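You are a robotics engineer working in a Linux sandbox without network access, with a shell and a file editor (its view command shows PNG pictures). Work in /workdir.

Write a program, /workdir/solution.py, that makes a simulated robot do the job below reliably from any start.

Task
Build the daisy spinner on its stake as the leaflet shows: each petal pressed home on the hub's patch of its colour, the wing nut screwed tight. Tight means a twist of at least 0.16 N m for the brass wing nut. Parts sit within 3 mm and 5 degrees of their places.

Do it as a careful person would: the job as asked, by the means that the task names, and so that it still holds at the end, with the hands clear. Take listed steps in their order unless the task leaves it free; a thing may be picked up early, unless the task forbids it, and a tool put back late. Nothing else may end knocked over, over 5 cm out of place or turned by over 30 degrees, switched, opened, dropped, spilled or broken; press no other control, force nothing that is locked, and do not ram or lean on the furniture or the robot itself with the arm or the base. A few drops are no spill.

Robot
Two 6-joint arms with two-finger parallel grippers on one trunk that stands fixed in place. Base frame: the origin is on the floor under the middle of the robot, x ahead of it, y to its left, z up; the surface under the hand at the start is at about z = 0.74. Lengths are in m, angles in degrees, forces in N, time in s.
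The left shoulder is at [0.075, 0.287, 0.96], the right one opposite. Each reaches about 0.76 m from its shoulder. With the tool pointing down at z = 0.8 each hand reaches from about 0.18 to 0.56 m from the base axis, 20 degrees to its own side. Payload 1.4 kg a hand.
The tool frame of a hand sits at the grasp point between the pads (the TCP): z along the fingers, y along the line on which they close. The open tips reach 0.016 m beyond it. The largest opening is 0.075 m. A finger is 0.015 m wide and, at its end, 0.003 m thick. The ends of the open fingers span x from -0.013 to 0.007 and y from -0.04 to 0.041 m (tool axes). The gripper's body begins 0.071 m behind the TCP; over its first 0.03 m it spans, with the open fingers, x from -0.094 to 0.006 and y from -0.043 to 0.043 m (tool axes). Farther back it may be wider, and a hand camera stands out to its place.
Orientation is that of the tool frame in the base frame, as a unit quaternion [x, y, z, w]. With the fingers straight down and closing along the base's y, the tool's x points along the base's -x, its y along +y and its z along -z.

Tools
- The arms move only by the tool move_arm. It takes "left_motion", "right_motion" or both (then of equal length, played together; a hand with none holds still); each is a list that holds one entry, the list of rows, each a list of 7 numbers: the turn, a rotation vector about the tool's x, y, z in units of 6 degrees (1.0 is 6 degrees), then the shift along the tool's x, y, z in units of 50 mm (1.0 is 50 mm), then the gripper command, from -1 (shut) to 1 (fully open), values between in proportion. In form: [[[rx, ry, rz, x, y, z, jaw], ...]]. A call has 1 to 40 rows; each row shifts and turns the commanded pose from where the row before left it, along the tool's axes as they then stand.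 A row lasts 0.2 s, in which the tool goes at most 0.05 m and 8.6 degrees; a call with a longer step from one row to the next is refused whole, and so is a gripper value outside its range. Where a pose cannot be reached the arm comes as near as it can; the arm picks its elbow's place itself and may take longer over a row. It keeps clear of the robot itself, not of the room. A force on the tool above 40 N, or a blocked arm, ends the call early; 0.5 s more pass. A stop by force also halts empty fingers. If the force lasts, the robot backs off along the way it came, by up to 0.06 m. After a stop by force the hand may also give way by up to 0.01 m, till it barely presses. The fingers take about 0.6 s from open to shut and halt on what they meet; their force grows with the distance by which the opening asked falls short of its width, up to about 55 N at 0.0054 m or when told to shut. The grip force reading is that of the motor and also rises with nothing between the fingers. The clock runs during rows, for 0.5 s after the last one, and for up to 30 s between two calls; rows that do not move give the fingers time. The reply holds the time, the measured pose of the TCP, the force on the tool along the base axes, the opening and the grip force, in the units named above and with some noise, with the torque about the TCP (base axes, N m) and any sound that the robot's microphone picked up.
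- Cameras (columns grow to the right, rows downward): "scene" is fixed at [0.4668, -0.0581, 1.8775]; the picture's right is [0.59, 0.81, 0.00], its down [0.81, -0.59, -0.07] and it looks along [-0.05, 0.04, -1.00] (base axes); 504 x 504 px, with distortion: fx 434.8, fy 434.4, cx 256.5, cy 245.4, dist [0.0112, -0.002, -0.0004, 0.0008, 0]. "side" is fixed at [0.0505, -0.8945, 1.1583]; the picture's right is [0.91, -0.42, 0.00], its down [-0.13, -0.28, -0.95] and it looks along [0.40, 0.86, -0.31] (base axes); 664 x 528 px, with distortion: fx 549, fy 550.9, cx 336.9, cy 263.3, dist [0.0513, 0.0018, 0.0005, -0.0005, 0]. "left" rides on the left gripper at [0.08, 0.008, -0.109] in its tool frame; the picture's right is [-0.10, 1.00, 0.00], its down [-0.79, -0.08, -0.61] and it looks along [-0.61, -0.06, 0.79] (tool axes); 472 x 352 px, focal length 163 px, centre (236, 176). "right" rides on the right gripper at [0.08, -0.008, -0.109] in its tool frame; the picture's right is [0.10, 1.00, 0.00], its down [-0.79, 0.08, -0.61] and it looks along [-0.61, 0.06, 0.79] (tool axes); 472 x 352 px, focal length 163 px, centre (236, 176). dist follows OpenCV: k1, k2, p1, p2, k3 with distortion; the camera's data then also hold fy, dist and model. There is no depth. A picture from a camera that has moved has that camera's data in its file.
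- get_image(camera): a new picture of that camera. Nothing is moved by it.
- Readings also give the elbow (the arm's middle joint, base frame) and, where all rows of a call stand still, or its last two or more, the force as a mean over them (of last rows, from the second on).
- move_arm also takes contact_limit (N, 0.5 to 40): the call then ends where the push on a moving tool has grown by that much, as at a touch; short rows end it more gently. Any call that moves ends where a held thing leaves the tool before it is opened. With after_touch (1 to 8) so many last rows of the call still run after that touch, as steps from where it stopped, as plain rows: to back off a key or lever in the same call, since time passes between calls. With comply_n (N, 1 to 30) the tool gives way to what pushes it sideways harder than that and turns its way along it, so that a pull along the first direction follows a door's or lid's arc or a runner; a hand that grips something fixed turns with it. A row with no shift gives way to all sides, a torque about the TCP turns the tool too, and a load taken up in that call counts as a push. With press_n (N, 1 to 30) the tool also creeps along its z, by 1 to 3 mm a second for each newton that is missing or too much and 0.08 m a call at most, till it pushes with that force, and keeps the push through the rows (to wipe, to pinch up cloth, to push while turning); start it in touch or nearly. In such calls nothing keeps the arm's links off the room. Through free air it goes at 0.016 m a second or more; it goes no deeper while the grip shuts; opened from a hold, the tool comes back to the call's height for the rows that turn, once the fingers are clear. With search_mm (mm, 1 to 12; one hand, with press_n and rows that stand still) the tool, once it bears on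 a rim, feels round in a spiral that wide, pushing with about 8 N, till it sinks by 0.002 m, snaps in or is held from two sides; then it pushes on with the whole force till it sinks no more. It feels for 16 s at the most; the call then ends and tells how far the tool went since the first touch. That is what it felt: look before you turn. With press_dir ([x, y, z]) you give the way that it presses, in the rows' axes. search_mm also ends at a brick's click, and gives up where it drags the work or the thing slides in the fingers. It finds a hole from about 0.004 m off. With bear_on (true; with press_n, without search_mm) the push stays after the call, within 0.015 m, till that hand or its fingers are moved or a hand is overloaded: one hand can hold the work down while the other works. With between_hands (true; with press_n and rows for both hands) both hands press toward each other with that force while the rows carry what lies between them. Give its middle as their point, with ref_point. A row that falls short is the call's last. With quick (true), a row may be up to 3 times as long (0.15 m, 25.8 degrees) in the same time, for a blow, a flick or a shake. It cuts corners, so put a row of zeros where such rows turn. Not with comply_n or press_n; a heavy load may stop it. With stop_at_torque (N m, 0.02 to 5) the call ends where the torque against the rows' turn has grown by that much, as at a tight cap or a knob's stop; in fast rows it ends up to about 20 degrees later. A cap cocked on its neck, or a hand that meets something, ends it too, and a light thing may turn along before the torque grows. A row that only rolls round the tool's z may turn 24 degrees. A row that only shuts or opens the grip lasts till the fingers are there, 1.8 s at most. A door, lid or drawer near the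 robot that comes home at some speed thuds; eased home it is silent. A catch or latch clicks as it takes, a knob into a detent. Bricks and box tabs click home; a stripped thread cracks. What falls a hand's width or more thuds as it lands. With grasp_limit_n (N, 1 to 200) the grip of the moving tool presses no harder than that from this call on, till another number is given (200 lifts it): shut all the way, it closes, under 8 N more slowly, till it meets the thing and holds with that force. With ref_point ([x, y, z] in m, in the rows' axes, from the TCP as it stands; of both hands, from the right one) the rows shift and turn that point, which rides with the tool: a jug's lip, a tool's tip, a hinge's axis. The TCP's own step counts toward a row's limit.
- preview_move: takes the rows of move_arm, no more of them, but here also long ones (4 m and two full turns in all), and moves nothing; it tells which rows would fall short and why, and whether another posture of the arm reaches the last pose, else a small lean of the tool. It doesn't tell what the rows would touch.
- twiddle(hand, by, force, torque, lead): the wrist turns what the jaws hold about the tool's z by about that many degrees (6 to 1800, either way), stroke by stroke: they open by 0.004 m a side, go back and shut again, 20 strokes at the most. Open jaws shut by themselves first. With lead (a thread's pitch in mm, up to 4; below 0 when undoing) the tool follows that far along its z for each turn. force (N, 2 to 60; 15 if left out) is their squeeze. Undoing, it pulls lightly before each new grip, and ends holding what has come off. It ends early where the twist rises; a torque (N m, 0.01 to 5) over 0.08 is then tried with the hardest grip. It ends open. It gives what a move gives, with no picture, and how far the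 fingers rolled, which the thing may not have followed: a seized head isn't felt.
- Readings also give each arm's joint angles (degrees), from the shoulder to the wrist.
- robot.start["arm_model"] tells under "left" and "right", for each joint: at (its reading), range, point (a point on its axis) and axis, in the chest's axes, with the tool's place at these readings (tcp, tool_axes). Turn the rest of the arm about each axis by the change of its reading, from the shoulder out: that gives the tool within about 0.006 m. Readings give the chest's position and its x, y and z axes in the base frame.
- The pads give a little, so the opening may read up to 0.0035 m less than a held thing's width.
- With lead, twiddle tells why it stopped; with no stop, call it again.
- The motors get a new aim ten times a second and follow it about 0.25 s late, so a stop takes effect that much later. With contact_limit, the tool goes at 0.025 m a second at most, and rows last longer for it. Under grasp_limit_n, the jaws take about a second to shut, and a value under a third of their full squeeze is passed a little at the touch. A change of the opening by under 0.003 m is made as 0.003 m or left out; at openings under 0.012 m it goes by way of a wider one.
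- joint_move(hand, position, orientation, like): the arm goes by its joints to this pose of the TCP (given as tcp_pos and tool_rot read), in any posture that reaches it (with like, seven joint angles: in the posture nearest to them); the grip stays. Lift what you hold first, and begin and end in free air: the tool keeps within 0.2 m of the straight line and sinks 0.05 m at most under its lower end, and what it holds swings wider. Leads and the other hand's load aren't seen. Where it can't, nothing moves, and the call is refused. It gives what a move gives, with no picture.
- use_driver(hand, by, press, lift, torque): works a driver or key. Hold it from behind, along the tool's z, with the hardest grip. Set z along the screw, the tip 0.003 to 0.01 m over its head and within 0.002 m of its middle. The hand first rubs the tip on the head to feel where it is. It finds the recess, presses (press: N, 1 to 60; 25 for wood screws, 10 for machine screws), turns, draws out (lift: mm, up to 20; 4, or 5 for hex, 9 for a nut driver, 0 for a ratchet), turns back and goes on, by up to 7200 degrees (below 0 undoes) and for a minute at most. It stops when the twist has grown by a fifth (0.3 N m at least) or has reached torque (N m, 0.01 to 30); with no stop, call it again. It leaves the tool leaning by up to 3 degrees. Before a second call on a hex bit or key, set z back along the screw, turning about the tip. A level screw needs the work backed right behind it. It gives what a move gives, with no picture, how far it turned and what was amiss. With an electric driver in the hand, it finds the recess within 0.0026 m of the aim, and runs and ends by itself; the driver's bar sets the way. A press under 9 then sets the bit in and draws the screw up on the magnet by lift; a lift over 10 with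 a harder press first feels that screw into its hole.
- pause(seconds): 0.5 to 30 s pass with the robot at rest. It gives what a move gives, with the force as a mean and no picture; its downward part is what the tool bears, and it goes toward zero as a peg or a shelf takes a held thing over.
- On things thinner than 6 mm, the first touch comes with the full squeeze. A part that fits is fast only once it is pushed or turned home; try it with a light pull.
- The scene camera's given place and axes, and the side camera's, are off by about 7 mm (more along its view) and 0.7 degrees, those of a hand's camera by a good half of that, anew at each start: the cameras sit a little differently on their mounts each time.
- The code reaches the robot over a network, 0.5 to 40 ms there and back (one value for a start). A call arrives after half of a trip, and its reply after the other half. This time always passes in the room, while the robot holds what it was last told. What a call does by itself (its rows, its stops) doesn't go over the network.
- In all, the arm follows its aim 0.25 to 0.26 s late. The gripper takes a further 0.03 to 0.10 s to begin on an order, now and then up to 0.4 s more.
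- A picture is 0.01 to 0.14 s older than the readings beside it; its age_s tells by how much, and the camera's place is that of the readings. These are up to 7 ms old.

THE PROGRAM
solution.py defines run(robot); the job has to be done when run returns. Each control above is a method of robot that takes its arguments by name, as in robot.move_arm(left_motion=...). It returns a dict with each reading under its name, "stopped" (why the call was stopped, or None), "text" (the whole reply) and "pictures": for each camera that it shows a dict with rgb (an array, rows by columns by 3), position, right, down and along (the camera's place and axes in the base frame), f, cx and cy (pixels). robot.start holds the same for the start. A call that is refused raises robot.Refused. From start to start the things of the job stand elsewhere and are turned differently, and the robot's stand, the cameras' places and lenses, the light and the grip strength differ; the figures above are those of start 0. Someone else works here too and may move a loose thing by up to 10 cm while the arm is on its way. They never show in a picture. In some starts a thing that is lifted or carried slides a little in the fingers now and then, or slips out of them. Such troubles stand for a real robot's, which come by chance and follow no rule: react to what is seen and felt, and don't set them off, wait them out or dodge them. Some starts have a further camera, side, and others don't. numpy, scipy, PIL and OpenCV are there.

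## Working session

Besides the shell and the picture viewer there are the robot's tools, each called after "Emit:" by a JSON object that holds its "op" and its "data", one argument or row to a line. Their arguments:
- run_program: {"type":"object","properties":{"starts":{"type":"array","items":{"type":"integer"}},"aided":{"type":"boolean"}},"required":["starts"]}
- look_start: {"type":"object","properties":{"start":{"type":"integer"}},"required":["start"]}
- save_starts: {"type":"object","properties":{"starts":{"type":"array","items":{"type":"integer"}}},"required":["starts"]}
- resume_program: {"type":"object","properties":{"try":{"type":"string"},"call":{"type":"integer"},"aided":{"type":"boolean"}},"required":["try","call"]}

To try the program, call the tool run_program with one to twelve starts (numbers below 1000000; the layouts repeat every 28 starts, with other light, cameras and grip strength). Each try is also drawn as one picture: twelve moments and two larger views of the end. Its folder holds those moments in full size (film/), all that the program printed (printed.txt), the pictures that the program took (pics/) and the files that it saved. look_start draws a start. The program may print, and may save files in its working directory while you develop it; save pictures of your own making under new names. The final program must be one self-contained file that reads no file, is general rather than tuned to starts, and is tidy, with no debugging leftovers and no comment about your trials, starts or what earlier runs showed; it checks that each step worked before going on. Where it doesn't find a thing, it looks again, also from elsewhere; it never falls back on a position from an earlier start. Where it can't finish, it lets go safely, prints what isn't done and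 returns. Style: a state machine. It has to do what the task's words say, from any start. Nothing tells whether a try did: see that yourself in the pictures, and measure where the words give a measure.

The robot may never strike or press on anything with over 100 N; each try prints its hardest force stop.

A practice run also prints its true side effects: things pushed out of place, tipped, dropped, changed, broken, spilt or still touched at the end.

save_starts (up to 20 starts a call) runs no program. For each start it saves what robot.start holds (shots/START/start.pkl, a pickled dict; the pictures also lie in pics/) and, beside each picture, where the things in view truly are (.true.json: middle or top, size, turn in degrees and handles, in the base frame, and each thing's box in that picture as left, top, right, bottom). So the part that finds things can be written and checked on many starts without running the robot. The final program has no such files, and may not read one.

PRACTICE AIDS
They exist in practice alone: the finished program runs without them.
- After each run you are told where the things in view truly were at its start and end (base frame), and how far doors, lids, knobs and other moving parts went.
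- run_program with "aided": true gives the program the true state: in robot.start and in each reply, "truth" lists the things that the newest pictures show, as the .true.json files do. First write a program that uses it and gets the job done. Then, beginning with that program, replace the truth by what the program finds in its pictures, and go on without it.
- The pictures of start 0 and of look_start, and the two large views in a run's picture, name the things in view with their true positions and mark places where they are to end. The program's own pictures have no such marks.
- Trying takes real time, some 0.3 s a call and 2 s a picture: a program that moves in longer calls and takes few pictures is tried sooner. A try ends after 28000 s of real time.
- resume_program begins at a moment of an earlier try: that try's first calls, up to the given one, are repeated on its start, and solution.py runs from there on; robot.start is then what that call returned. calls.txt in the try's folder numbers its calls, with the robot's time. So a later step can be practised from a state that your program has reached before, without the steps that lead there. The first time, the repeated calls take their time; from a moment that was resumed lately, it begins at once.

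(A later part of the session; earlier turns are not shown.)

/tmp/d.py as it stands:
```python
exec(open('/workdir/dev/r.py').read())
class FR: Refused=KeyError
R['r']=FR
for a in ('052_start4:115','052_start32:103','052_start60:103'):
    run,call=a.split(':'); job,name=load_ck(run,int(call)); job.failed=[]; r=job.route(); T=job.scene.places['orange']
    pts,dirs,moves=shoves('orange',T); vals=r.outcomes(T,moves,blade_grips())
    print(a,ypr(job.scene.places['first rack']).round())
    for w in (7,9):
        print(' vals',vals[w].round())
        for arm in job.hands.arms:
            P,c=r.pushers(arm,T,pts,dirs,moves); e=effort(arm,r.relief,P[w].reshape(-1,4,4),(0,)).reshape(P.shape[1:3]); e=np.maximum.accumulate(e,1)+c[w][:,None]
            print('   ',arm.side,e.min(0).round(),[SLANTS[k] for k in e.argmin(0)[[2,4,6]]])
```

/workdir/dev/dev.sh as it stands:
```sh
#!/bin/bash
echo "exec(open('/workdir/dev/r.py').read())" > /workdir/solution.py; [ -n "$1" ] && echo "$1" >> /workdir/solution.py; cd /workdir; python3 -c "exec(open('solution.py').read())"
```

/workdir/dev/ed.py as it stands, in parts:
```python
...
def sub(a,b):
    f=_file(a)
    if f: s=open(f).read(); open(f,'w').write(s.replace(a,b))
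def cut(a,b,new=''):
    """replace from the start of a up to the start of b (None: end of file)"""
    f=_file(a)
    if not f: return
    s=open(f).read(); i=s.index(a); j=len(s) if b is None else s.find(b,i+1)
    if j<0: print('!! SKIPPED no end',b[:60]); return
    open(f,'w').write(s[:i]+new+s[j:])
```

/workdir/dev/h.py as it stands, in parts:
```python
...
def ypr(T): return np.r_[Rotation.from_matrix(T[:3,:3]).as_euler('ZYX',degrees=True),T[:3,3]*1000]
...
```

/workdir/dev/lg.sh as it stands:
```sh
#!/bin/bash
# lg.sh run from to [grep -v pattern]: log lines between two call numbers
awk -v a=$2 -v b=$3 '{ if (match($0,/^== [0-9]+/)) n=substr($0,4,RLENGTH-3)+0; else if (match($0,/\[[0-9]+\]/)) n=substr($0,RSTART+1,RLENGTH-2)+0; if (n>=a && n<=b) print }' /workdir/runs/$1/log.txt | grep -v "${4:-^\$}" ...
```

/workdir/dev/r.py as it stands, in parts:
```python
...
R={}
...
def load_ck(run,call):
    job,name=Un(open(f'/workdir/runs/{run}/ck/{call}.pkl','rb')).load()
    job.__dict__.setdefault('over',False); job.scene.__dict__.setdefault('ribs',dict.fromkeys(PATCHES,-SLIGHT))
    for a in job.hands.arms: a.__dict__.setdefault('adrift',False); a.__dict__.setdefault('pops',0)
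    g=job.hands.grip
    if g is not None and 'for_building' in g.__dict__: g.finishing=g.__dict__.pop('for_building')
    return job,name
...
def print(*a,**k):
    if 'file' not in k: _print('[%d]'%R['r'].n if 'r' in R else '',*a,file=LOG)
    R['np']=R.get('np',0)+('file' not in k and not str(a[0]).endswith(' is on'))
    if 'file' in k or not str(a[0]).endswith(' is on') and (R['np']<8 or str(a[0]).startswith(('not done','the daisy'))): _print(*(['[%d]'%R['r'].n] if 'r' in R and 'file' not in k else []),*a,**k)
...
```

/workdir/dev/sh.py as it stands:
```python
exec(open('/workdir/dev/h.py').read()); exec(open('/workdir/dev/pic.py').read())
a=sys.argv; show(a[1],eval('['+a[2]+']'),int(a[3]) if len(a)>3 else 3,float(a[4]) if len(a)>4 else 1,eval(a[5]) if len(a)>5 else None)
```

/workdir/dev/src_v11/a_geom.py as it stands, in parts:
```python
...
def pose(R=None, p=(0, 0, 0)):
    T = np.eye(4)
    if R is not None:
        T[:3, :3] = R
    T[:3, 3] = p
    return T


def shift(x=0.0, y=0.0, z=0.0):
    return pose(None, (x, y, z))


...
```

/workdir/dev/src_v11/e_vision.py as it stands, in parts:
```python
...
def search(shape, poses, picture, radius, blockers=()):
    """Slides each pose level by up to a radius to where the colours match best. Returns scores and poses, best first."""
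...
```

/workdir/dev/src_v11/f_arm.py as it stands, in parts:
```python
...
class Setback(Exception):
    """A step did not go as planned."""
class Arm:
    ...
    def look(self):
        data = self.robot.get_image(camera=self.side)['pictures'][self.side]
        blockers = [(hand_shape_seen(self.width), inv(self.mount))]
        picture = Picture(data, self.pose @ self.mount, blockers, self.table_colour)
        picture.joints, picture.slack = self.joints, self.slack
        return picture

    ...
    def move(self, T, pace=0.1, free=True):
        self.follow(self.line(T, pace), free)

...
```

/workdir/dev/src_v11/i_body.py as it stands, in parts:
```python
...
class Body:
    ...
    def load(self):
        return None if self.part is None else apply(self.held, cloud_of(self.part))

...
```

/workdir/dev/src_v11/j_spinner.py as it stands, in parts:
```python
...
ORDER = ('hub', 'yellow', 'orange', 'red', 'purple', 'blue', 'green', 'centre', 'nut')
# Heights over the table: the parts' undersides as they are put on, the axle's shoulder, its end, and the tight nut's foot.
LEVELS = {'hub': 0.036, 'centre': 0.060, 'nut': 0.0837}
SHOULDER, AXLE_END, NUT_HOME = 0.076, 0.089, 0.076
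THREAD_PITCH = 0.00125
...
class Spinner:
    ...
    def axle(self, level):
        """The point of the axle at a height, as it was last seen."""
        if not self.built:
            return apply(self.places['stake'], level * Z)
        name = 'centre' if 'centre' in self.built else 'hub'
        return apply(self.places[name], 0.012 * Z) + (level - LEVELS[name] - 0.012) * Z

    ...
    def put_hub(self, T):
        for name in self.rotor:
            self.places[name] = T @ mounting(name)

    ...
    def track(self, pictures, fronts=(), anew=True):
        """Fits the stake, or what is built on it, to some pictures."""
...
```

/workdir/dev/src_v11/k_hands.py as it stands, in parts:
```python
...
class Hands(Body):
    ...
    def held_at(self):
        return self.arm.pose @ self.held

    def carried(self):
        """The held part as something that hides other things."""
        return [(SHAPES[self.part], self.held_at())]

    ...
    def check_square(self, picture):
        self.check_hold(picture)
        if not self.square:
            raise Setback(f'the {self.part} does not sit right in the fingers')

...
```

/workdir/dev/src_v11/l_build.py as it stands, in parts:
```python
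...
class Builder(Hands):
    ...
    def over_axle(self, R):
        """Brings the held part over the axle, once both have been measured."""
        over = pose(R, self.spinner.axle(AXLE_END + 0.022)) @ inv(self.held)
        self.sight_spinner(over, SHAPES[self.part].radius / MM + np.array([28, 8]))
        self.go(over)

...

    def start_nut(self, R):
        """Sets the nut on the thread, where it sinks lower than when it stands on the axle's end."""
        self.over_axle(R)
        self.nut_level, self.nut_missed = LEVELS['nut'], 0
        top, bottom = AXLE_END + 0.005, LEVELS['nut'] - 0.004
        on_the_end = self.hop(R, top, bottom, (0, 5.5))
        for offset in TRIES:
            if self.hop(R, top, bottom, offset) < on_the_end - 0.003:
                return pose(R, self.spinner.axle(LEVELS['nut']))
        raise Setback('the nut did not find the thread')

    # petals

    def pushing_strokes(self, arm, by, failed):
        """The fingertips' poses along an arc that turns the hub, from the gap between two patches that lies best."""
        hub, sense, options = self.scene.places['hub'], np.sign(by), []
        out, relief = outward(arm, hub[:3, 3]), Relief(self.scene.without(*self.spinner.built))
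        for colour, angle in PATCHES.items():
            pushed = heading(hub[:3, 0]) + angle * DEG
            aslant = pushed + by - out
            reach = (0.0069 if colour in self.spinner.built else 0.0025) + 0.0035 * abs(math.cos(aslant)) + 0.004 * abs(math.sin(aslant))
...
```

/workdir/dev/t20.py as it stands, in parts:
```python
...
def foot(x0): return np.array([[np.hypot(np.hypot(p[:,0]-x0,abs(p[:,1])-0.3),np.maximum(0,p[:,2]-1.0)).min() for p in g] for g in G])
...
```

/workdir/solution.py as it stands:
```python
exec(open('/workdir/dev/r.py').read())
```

View /workdir/view/a.png

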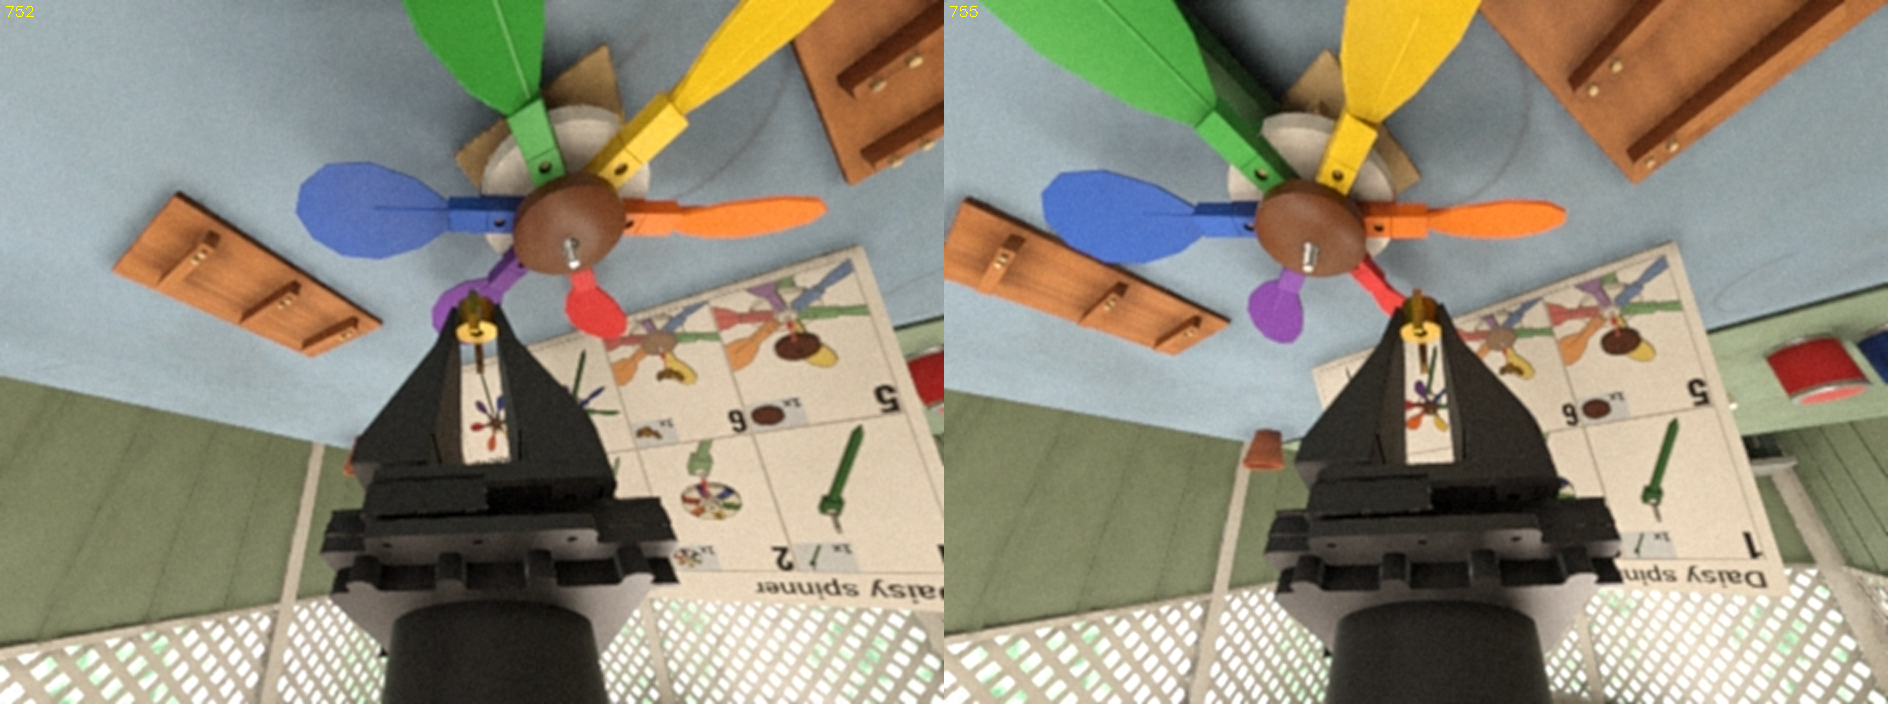

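```bash
cd /workdir && cat > dev/t_hops.py <<'EOF'
import glob,re,numpy as np,math
for f in sorted(glob.glob('/workdir/runs/0[5-9]*/log.txt')):
    L=open(f).read().split('\n'); out=[]; on=False; yaw=None
    for i,l in enumerate(L):
        if 'best_put' in l:
            m=re.search(r'-> \(\[\s*([-\d.]+)',l); 
        if l.startswith('=='): on='build_on_axle nut' in l; 
        if l.startswith('==') and on: out.append('|'); side=l.split()[-1]; ax=None
        if on and 'track ->' in l:
            v=np.array(re.search(r'\[([^\]]*)\]\s*$',l).group(1).split(),float); ax=v[3:5]; o=ax-np.array([60,300 if side=='left' else -300]); d=np.linalg.norm(o); o/=d; out.append('d%.0f s%.2f t%.1f'%(d,float(l.split('->')[1].split()[0]),max(abs(v[1]),abs(v[2]))))
        if on and ' hop ' in l:
            m=np.array(re.search(r'miss \[([^\]]*)\]',L[i-1]).group(1).split(),float); s=np.array(re.search(r'miss \[([^\]]*)\]',L[i-2]).group(1).split(),float)
            out.append('%.0f(%+.0f%+.0f)'%(float(l.split('->')[1])*1000,s[:2]@o,m[:2]@o))
    if out: print(f.split('/')[-2].replace('_start','_'),' '.join(out)[:150])
EOF
python3 dev/t_hops.py
```

```text
Traceback (most recent call last):
  File "/workdir/dev/t_hops.py", line 13, in <module>
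    out.append('%.0f(%+.0f%+.0f)'%(float(l.split('->')[1])*1000,s[:2]@o,m[:2]@o))
                                                                      ^
NameError: name 'o' is not defined. Did you mean: 'on'?
```

```bash
cd /workdir && sed -i "s/if on and 'track ->' in l:/if on and '] track ' in l:/; s/if on and ' hop ' in l:/if on and ' hop ' in l and ax is not None:/" dev/t_hops.py && python3 dev/t_hops.py 2>&1 | tail -75
```

```text
050_16 | d495 s0.74 t0.1 89(-1+1) 84(-1+0)
050_17 | d543 s0.83 t0.6 86(-1+2) 80(-0+1)
050_19 | d566 s0.79 t0.7 87(+1+4) 82(+0+0)
050_21 | d498 s0.86 t1.0 88(+1+2) 82(+1+0)
050_22 | d503 s0.87 t0.6 88(+0+1) 87(-1+1) 87(+0+2) 83(-1+1)
050_23 | d459 s0.74 t0.1 87(+0+1) 82(+1+0)
050_24 | d407 s0.81 t0.9 87(+0+1) 82(+3+0)
050_25 | d454 s0.80 t0.9 88(+1+4) 88(+2+4) 88(+1+4) 88(+0+3) 82(-1+1)
050_27 | d523 s0.78 t0.8 88(-1+2) 83(-1+2)
060_102 | d486 s0.91 t1.2 88(-4-4) 83(-2+0)
060_110 | d537 s0.71 t1.1 89(-0+3) 89(-0+1) 89(-0+1) 89(-0+2) 89(+0+3) 89(-0+4) 88(-0+2) 88(+0+2) 88(+0+2) 88(-1+2) 88(+0+2) 88(-0-0) 88(+2+2) 88(+1+2) | d593
060_116 | d562 s0.74 t0.9 89(-1+5) 89(+0+6) 87(-1+2) 88(-1+2) 88(-1+3) 88(+0+4) 83(-1+0)
060_86 | d525 s0.87 t0.3 89(+1+2) 83(-0-0)
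060_88 | d546 s0.53 t1.7 91(+0+4) 90(-0+4) 88(+1+3) 90(-0+3) 84(+0-1)
060_91 | d445 s0.84 t0.8 86(+0-0) 81(+1-0)
060_92 | d537 s0.71 t0.3 86(-0+0) 83(-0+2)
060_93 | d526 s0.79 t1.1 86(-1+2) 84(-2+2) 86(+1+1) 83(-1+0) 84(-1+1) 85(-1+1) 84(-0+3) 86(+0+2) 84(-0+2) 80(-0+0)
060_95 | d512 s0.90 t0.6 88(-0+1) 83(-1+0)
060_98 | d565 s0.74 t1.4 87(+1+4) 83(-0+2)
064_57 | d492 s0.67 t0.6 89(+0+1) 84(-1-1)
064_59 | d469 s0.79 t0.8 88(+1+2) 83(-0+0)
064_62 | d479 s0.75 t0.9 91(+1+1) 90(+1+1) 85(-0+0)
064_66 | d471 s0.88 t1.0 89(-0-1) 83(-1+0)
064_68 | d563 s0.76 t0.8 87(+1+1) 82(-2+0)
064_69 | d472 s0.80 t0.7 90(-4-3) 90(+0+2) 85(-2-0)
064_71 | d585 s0.72 t0.4 86(-1+2) 85(-0+2) 84(+0+2) 80(+1-0)
064_74 | d529 s0.73 t0.5 88(-0-0) 82(+0+0)
064_76 | d447 s0.81 t0.8 88(+1+1) 83(+0+1)
064_82 | d528 s0.61 t0.4 92(-0+3) 92(-0+4) 92(-1+2) 92(+0+4) 92(-0+3) 92(+1+3) 91(+0+3) 90(-0+6) 91(+1+3) 91(+0-1) 89(+0+0) 90(-0+6) 91(-1+1) 91(-2+2) | d588
068_200 | d558 s0.73 t0.6 87(-1+5) 82(-1+2)
068_210 | d552 s0.72 t1.2 87(-1+2) 83(+0+2)
068_211 | d602 s0.68 t0.7 87(+1+2) 81(+0+1)
068_212 | d483 s0.86 t0.7 88(-0+1) 88(+2+3) 88(-1+2) 82(+2+1)
068_213 | | d557 s0.68 t7.8 87(-3+2) 85(-1+1) 84(+1+1) 84(-1+2)
068_214 | d541 s0.78 t0.5 89(-1+4) 83(+0+1)
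068_215 | d566 s0.78 t1.3 87(+1+4) 82(+2+1)
068_216 | d448 s0.76 t0.6 89(-0+1) 84(+0-1)
068_217 | d503 s0.89 t1.1 88(-1+2) 84(+1+0)
068_218 | d483 s0.79 t0.1 89(+0+1) 89(-1+3) 84(+0-1)
069_219 | d480 s0.83 t0.7 89(+0+2) 83(+0-1)
069_220 | d397 s0.81 t1.0 89(+0+1) 83(+1+0)
069_221 | d457 s0.79 t0.9 89(-1+1) 89(-0+2) 83(-1-0)
069_222 | d508 s0.57 t3.4 86(+2+4) 93(+0+3) 87(-2-3) 93(+1+4) 92(-1+3) 93(+0+5) 92(+0+2) 93(+0+3) 90(-3+0) 92(-1+4) 86(+1-0) 86(-2-2) 86(-0-0) 86(-1-1)
069_223 | d525 s0.79 t0.5 87(-0+1) 84(-1+1)
069_224 | d551 s0.66 t1.4 88(+0+3) 82(+0-0)
069_225 | d486 s0.74 t0.1 88(+0-1) 82(+1+0)
069_226 | d493 s0.90 t0.8 89(+0+1) 88(-0+1) 89(+0+3) 84(-0+0)
069_227 | d460 s0.77 t0.7 88(+0+0) 88(-1+2) 82(-3+1)
069_228 | d544 s0.79 t0.8 89(-0+4) 87(-0+3) 83(-2+1)
```

```bash
cd /workdir && cat > /tmp/e.py <<'EOF'
exec(open('/workdir/dev/ed.py').read())
cut("    def start_nut(self, R):", "    # petals\n", '''    def feel_axle(self, higher):
        """Takes the axle's place from a picture, and its height from the nut that touched its end this much higher."""
        picture = self.arm.look()
        self.check_square(picture)
        self.spinner.track([picture], self.carried(), anew=False)
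        touch = self.spinner.axle(NUT_ON_END)
        sight = touch - picture.pose[:3, 3]
        deeper = (self.held_at()[2, 3] + higher - touch[2]) / sight[2]
        self.spinner.put_hub(shift(*deeper * sight) @ self.scene.places['hub'])

    def find_thread(self, R):
        """Whether the nut gets onto the thread, where it sinks lower than when it stands on the axle's end."""
        top, bottom = AXLE_END + 0.005, LEVELS['nut'] - 0.004
        on_the_end = self.hop(R, top, bottom, (0, 5.5))
        for count, offset in enumerate([TRIES[0], *TRIES]):
            level = self.hop(R, top, bottom, offset)
            if level < on_the_end - 0.003:
                return True
            on_the_end = max(on_the_end, level - 0.001)
            if count in (0, 5):
                self.feel_axle(max(0.0, on_the_end - level))
                on_the_end = NUT_ON_END
        return False

    def nut_hangs(self):
        """Whether the spinner comes along when the nut is lifted a little. If it does, it is set down again."""
        low = self.arm.pose
        self.arm.move(shift(z=0.016) @ low, 0.02, free=False)
        self.spinner.track([self.arm.look()], self.carried())
        if self.held_at()[2, 3] > self.spinner.axle(AXLE_END + 0.001)[2]:
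            return False
        self.arm.move(shift(z=-0.002) @ low, 0.02, free=False)
        self.spinner.track([self.arm.look()], self.carried())
        return True

    def start_nut(self, R):
        self.over_axle(R)
        self.nut_level, self.nut_missed = LEVELS['nut'], 0
        if not self.find_thread(R) and not self.nut_hangs():
            raise Setback('the nut did not find the thread')
        return pose(R, self.spinner.axle(LEVELS['nut']))

''')
sub("SHOULDER, AXLE_END, NUT_HOME = 0.076, 0.089, 0.076","SHOULDER, AXLE_END, NUT_ON_END, NUT_HOME = 0.076, 0.089, 0.088, 0.076")
sub("# Heights over the table: the parts' undersides as they are put on, the axle's shoulder, its end, and the tight nut's foot.",
    "# Heights over the table: the parts' undersides as they are put on; the axle's shoulder and end; the nut's foot on that\n# end, and when it is tight.")
EOF
cat dev/ed.py; python3 /tmp/e.py && grep -n "NUT_ON_END" src/*.py | head -3; ls runs | tail -30 | tr '\n' ' '; for r in 060_start110 064_start82 060_start88 060_start116 060_start93 069_start222 069_start228 069_start226 068_start213; do echo $r $(grep "^== .*build_on_axle nut" runs/$r/log.txt | awk '{print $2}'); done
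```

```text
import glob as _g
def _file(a):
    F=[f for f in sorted(_g.glob('/workdir/src/*.py')) if a in open(f).read()]
    n=sum(open(f).read().count(a) for f in F)
    if n!=1: print('!! SKIPPED',n,'matches:',a[:70]); return None
    return F[0]
def sub(a,b):
    f=_file(a)
    if f: s=open(f).read(); open(f,'w').write(s.replace(a,b))
def cut(a,b,new=''):
    """replace from the start of a up to the start of b (None: end of file)"""
    f=_file(a)
    if not f: return
    s=open(f).read(); i=s.index(a); j=len(s) if b is None else s.find(b,i+1)
    if j<0: print('!! SKIPPED no end',b[:60]); return
    open(f,'w').write(s[:i]+new+s[j:])
src/j_spinner.py:7:SHOULDER, AXLE_END, NUT_ON_END, NUT_HOME = 0.076, 0.089, 0.088, 0.076
src/l_build.py:69:        touch = self.spinner.axle(NUT_ON_END)
src/l_build.py:85:                on_the_end = NUT_ON_END
065_start207 065_start208 065_start209 066_start12 066_start13 066_start14 066_start4 066_start6 066_start8 067_start201 068_start200 068_start210 068_start211 068_start212 068_start213 068_start214 068_start215 068_start216 068_start217 068_start218 069_start219 069_start220 069_start221 069_start222 069_start223 069_start224 069_start225 069_start226 069_start227 069_start228 060_start110 798 905
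064_start82 788 896
060_start88 907
060_start116 808
060_start93 728
069_start222 749
069_start228 864
069_start226 689
068_start213 684 763
```

```bash
cd /workdir; ls -ld --time-style=full-iso runs/05[4-9]* runs/06[1-3]* runs/067* | awk '{print $7,$9}' | cut -c1-8,19- | head -30; dev/dev.sh "RESUME={222:('069_start222',749),110:('060_start110',798),82:('064_start82',788),88:('060_start88',907),116:('060_start116',808)}.get(START)"
```

```text
04:56:06 runs/054_start4
04:58:10 runs/055_start4
05:00:26 runs/056_start4
05:05:58 runs/057_start4
05:10:55 runs/058_start4
05:13:34 runs/059_start4
07:10:17 runs/061_start86
07:49:26 runs/062_start110
07:58:04 runs/063_start110
11:27:18 runs/067_start201
```

Emit:
{"op": "resume_program", "data": {
  "try": "069_start222",
  "call": 749,
  "aided": true
}}

```text
start 222: the program ran to its end; ended at 1374 s after 227 calls; force stops 0; side effects: none; picture: runs/070_start222/film.png
truly, at the start (base frame, m): spinner hub middle [0.334, 0.346, 0.752], turned -122.0 degrees; daisy centre middle [0.637, -0.005, 0.748], turned -140.0 degrees; red petal middle [0.443, -0.116, 0.751], turned 131.0 degrees; orange petal middle [0.608, -0.076, 0.748], turned -100.0 degrees; yellow petal middle [0.309, -0.053, 0.748], turned -38.0 degrees; green petal middle [0.46, 0.272, 0.756], turned -80.0 degrees; blue petal middle [0.612, -0.251, 0.752], turned 153.0 degrees; purple petal middle [0.62, 0.347, 0.748], turned 74.0 degrees; brass wing nut middle [0.352, -0.204, 0.748], turned 52.0 degrees; right petal rack middle [0.488, -0.215, 0.754], turned -92.0 degrees; spinner stake middle [0.407, 0.05, 0.787], turned -90.0 degrees; left petal rack middle [0.546, 0.235, 0.754], turned 109.0 degrees
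truly, at the end (base frame, m): spinner hub middle [0.525, 0.05, 0.788], turned 31.0 degrees; daisy centre middle [0.525, 0.05, 0.808], turned -10.0 degrees; red petal middle [0.592, 0.089, 0.795], turned 30.0 degrees; orange petal middle [0.524, 0.127, 0.795], turned 31.0 degrees; yellow petal middle [0.457, 0.087, 0.795], turned 30.0 degrees; green petal middle [0.458, 0.009, 0.795], turned 32.0 degrees; blue petal middle [0.524, -0.027, 0.795], turned 30.0 degrees; purple petal middle [0.593, 0.013, 0.795], turned 31.0 degrees; brass wing nut middle [0.524, 0.05, 0.83], turned 150.0 degrees
[771] run_nut: the left arm was stopped in row 19 (left hand): the arm was blocked (hand on something outside); the commanded pose is now the measured one
[789] run_nut: the centre was not seen where it should be
[975] the daisy spinner is built
y -1/1/0/-1 o -1/-0/0/0 r -0/-1/0/-1 p -1/1/0/0 b -1/-2/0/-1 g 1/1/0/1 nutz 0
cpu 9 mem 171
```

Emit:
{"op": "resume_program", "data": {
  "try": "064_start82",
  "call": 788,
  "aided": true
}}

```text
start 82: the program ran to its end; ended at 1429 s after 241 calls; force stops 0; side effects: none; picture: runs/071_start82/film.png
truly, at the start (base frame, m): spinner hub middle [0.334, 0.346, 0.752], turned -122.0 degrees; daisy centre middle [0.637, -0.005, 0.748], turned -140.0 degrees; red petal middle [0.443, -0.117, 0.751], turned 131.0 degrees; orange petal middle [0.608, -0.076, 0.748], turned -100.0 degrees; yellow petal middle [0.309, -0.053, 0.748], turned -38.0 degrees; green petal middle [0.461, 0.271, 0.756], turned -80.0 degrees; blue petal middle [0.612, -0.252, 0.752], turned 153.0 degrees; purple petal middle [0.62, 0.347, 0.748], turned 74.0 degrees; brass wing nut middle [0.352, -0.204, 0.748], turned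 52.0 degrees; spinner stake middle [0.408, 0.05, 0.787], turned -90.0 degrees; right petal rack middle [0.487, -0.216, 0.754], turned -92.0 degrees; left petal rack middle [0.546, 0.235, 0.754], turned 109.0 degrees
truly, at the end (base frame, m): spinner hub middle [0.525, 0.05, 0.788], turned 75.0 degrees; daisy centre middle [0.525, 0.05, 0.808], turned 38.0 degrees; red petal middle [0.545, 0.125, 0.795], turned 76.0 degrees; orange petal middle [0.472, 0.106, 0.795], turned 74.0 degrees; yellow petal middle [0.45, 0.029, 0.795], turned 74.0 degrees; green petal middle [0.504, -0.025, 0.795], turned 75.0 degrees; blue petal middle [0.578, -0.006, 0.795], turned 74.0 degrees; purple petal middle [0.599, 0.07, 0.795], turned 74.0 degrees; brass wing nut middle [0.525, 0.05, 0.83], turned 149.0 degrees
[832] tighten: the nut was not seen on the axle
[871] run_nut: the centre was not seen where it should be
[879] run_nut: the centre was not seen where it should be
[1028] the daisy spinner is built
y -0/1/0/-1 o -1/-2/0/-1 r -0/0/0/1 p -1/0/0/-1 b -1/-2/0/-1 g -0/-1/0/0 nutz 0
cpu 13 mem 172
```

```bash
cd /workdir; W=150 dev/lg.sh 070_start222 749 800 "grip \|check_hold"; echo; W=150 dev/lg.sh 071_start82 788 900 "grip \|check_hold\|settle"
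```

```text
== 749 t0 cpu1 carry nut left
 [749] best_put left G(p-23 [-1. 0. 6.] o31) False -> ([149.9 0. 0. 506.6 60.4 825.2],None) 
== 749 t0 cpu1 build_on_axle nut left
 [755] track -> 0.4775 [-6.9 -0.5 -0.6 508.4 58.7 776.9]
 [761] settle x4 miss [5.5 -4.1 9.9] F[2. -0. 0.]
 [762] down miss [8.3 -3.4 23.2] F[-4. 2. 0.]
 [762] hop 0.094 0.0797 (0,5.5) -> 0.1029 
 [766] settle x4 miss [3.1 -1.2 4.5] F[-0. 0. -1.]
 [767] down miss [1.2 -1.6 13.1] F[-3. 2. -1.]
 [767] hop 0.094 0.0797 -> 0.09278 
[767] the nut is on
== 769 t979 cpu2 choose nut left
== 769 t979 cpu2 run_nut nut left
 ! [771] stopped in row 19 (left hand): the arm was blocked (hand on something outside); the commanded pose is now the measured one None []
[771] run_nut: the left arm was stopped in row 19 (left hand): the arm was blocked (hand on something outside); the commanded pose is now the measured
== 771 t984 cpu3 recover nut left
== 771 t984 cpu3 calibrate nut left
== 771 t984 cpu3 search nut left
 [774] update first rack -> 0.7921 [110. 0. 0. 529.6 242.9 740. ]
 [774] update second rack -> 0.6538 [-91.9 0. 0. 471.6 -200. 740. ]
== 774 t990 cpu3 choose nut None
== 774 t990 cpu3 run_nut nut None
 [777] track True -> 0.7353 [-6.1 0.1 -0.3 506.5 61.1 777.4]
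 [777] see_nut -> 0.7423 [149.6 0. 0. 506.6 61.2 825.1]
 [780] track False -> 0.6964 [-5.9 -0.1 -0.4 505.9 61.2 777.1]
 [780] see_nut -> 0.6815 [149.2 0. 0. 505.9 61.4 824.8]
 [784] settle x4 miss [1.6 -0.6 1.8] F[-1. 1. -0.]
 [787] release_nut -0.3275 -> 1.141 
== 787 t1012 cpu4 run_nut nut left
[789] run_nut: the centre was not seen where it should be
== 789 t1015 cpu4 recover nut left
== 791 t1017 cpu4 calibrate nut left
== 791 t1017 cpu4 search nut left
 [794] update first rack -> 0.7571 [110. 0. 0. 529.5 242.8 740. ]
 [794] update second rack -> 0.6598 [-91.8 0. 0. 471.6 -199.9 740. ]
== 794 t1023 cpu4 choose nut None
== 794 t1023 cpu4 run_nut nut None
 [797] track True -> 0.6547 [36.1 -0.2 0.9 508.9 61.8 777.1]
 [797] see_nut -> 0.622 [81.2 0. 0. 509.1 61.3 824.6]
 [800] track False -> 0.709 [36.1 -0.5 1.6 508.6 61.9 778.5]
 [800] see_nut -> 0.7414 [81.7 0. 0. 508.9 60.9 826. ]

== 788 t0 cpu2 carry nut left
 [788] best_put left G(p-27 [-3. 0. 3.] o31) False -> ([150. 0. 0. 525.9 55.1 825.2],None) 
== 788 t0 cpu2 build_on_axle nut left
 [794] track -> 0.6137 [3.6 -0.3 0.4 526.1 53.3 777.2]
 [801] down miss [2.9 -1. 11.4] F[-2. 2. 6.]
 [801] hop 0.094 0.0797 (0,5.5) -> 0.09107 
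 [802] down miss [-2.5 0.5 -2.1] F[0. 0. -0.]
 [807] down miss [4.9 -1.7 11.6] F[0. 1. 5.]
 [807] hop 0.094 0.0797 -> 0.09117 
 [808] track -> 0.6299 [3.7 0.2 0.7 528.1 54.7 777. ]
 [809] down miss [-1.9 1.6 -5.7] F[-0. 1. -1.]
 [813] down miss [0.3 -0.2 3.6] F[-1. -0. 1.]
 [813] hop 0.094 0.0797 -> 0.08331 
[813] the nut is on
== 815 t1010 cpu3 choose nut left
== 815 t1010 cpu3 run_nut nut left
 [818] track True -> 0.6963 [4.3 -0.3 -0.7 526.1 55.3 777. ]
 [818] see_nut -> 0.6872 [148.7 0. 0. 525.9 55.7 824.7]
 [821] track False -> 0.5401 [4.5 -0.8 -0.9 526.9 54.6 776.9]
 [821] see_nut -> 0.5996 [149.5 0. 0. 526.3 55.1 824.6]
 [825] release_nut -0.3233 -> 1.249 
== 825 t1025 cpu4 run_nut nut left
 [827] track -> 0.4703 [59.9 1.4 -1.4 537.3 46.8 779.4]
 [827] track False -> 0.4703 [59.9 1.4 -1.4 537.3 46.8 779.4]
 [827] see_nut -> 0.6806 [80.7 0. 0. 537. 48. 826.8]
 ! [830] stopped in row 15 (left hand): the held thing left the tool; the commanded pose is now the measured one None []
 [831] release_nut -0.1272 -> 1.51 
== 831 t1040 cpu4 tighten nut left
 [832] track -> 0.3473 [34.3 0.9 0.5 519.2 45.8 776.8]
 [832] track False -> 0.3473 [34.3 0.9 0.5 519.2 45.8 776.8]
[832] tighten: the nut was not seen on the axle
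== 832 t1040 cpu4 recover nut left
== 836 t1044 cpu4 calibrate nut left
== 836 t1044 cpu4 search nut left
 [839] update first rack -> 0.8895 [-91.9 0. 0. 486.9 -209.9 740. ]
 [839] update second rack -> 0.8523 [109.1 0. 0. 546.6 241.4 740. ]
== 839 t1051 cpu5 choose nut None
== 839 t1051 cpu5 run_nut nut None
 [842] track True -> 0.6351 [60.8 0.9 0. 510.1 57.1 777.2]
 [842] see_nut -> 0.7167 [-14. 0. 0. 510.4 57.6 824.3]
 [845] track False -> 0.6226 [60.9 0.2 -0.5 510. 56.6 777. ]
 [845] see_nut -> 0.6889 [-14.2 0. 0. 509.7 56.9 824.2]
 [849] release_nut -0.0382 -> 1.62 
== 849 t1071 cpu5 run_nut nut left
 [851] track -> 0.6095 [82.8 0.7 -1.3 520.1 53.8 776.4]
 [851] track False -> 0.6095 [82.8 0.7 -1.3 520.1 53.8 776.4]
 [851] see_nut -> 0.7511 [-104.5 0. 0. 519.3 54.4 823.2]
 [855] release_nut -0.2188 -> 1.389 
== 855 t1083 cpu6 run_nut nut left
 [857] track False -> 0.457 [82.9 0.1 -2.2 520.8 54.4 777. ]
 [857] see_nut -> 0.6559 [168.1 0. 0. 519.5 54.6 823.6]
 [861] release_nut 0.002218 -> 1.596 
== 861 t1098 cpu6 run_nut nut left
 [863] track -> 0.5658 [155.9 1.6 0.5 533.2 49.8 781.9]
 [863] track False -> 0.5658 [155.9 1.6 0.5 533.2 49.8 781.9]
 [863] see_nut -> 0.7973 [75. 0. 0. 532.4 50.5 828.1]
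 [867] release_nut -0.2272 -> 1.307 
== 867 t1112 cpu6 run_nut nut left
 [869] track -> 0.4347 [154.5 2.9 0.9 555.5 46.5 783.6]
 [869] track False -> 0.4347 [154.5 2.9 0.9 555.5 46.5 783.6]
 [869] see_nut -> 0.5886 [-15.6 0. 0. 554. 47.8 829.5]
[871] run_nut: the centre was not seen where it should be
== 871 t1117 cpu7 recover nut left
== 873 t1119 cpu7 calibrate nut left
== 873 t1119 cpu7 search nut left
 [876] update first rack -> 0.89 [-91.9 0. 0. 486.9 -209.9 740. ]
 [876] update second rack -> 0.8249 [109.1 0. 0. 546.6 241.4 740. ]
== 876 t1125 cpu7 choose nut None
== 876 t1125 cpu7 run_nut nut None
[879] run_nut: the centre was not seen where it should be
== 879 t1132 cpu8 recover nut left
== 879 t1132 cpu8 calibrate nut left
== 879 t1132 cpu8 search nut left
 [882] update first rack -> 0.8896 [-91.9 0. 0. 487. -209.9 740. ]
 [882] update second rack -> 0.8213 [109.1 0. 0. 546.6 241.4 740. ]
== 882 t1138 cpu8 choose nut None
== 882 t1138 cpu8 run_nut nut None
 [885] track True -> 0.5607 [155. -0.1 0.3 526.9 55.3 776.6]
 [885] see_nut -> 0.632 [-10. 0. 0. 527. 55.5 822.6]
 [888] track False -> 0.7724 [155. -0.5 -1. 526.4 55.9 777.9]
 [888] see_nut -> 0.8679 [-13. 0. 0. 526.4 55.2 823.9]
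 [895] release_nut 1.38 -> 1.614 
== 895 t1161 cpu9 run_nut nut right
 [897] track False -> 0.6867 [155. -1. -0.6 525.2 54.5 777.4]
 [897] see_nut -> 0.6187 [-102.6 0. 0. 525.6 53.9 823.1]
```

```bash
cd /workdir && ls runs/071_start82/film | head -20; python3 dev/sh.py 071_start82 821,827,832,863,869,871 3 1.3; python3 - <<'EOF'
exec(open('/workdir/dev/r.py').read())
class FR: Refused=KeyError
R['r']=FR
for run,c in (('070_start222',769),('071_start82',815)):
    job,_=load_ck(run,c)
    for n in ('leaflet','stake','cradle','hub'): print(run,n,ypr(job.scene.places[n]).round(1))
    print([ (a.side,(a.error[:6]/DEG).round(1),(a.error[6:9]*1000).round(1)) for a in job.hands.arms])
import json
for t in json.load(open(glob.glob('/workdir/shots/26/pics/*scene*.true.json')[0])):
    if 'leaf' in t['name'] or 'stake' in t['name']: print(t)
EOF
```

```text
00_0s.png
01_59s.png
02_110s.png
03_193s.png
04_268s.png
05_420s.png
06_576s.png
07_831s.png
08_976s.png
09_1125s.png
10_1263s.png
11_1429s.png
070_start222 leaflet [ -3.6   0.    0.  702.2  34.3 739.9]
070_start222 stake [ -0.1  -0.3  -0.8 510.2  56.9 739. ]
070_start222 cradle [  0.1  -0.7  -1.1 509.1  57.4 739.2]
070_start222 hub [ -6.9  -0.5  -0.6 508.4  58.7 776.9]
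[('left', array([-0.2,  0.2, -0.6, -6.5, -0.4,  0.2]), array([-47.9,  16.4,   4.7])), ('right', array([-0.1, -0. ,  0.7, -1.5,  0.2,  3. ]), array([-20.7,   5.7,   3.5]))]
071_start82 leaflet [ -4.2   0.   -0.  723.6  28.6 740. ]
071_start82 stake [ -0.   -0.2  -0.3 528.   53.  740.1]
071_start82 cradle [  0.2  -0.4  -0.5 527.2  53.2 740.2]
071_start82 hub [  3.7   0.2   0.7 523.   57.7 780.2]
[('left', array([-0.4,  0.2, -0.9, -5.9, -0.3,  0.3]), array([-28.5,  12. ,   2.8])), ('right', array([-0.5,  0.1,  0.8, -2. ,  0.2,  2.6]), array([-5.9,  2.4,  5.4]))]Traceback (most recent call last):
  File "<stdin>", line 10, in <module>
TypeError: string indices must be integers, not 'str'
```

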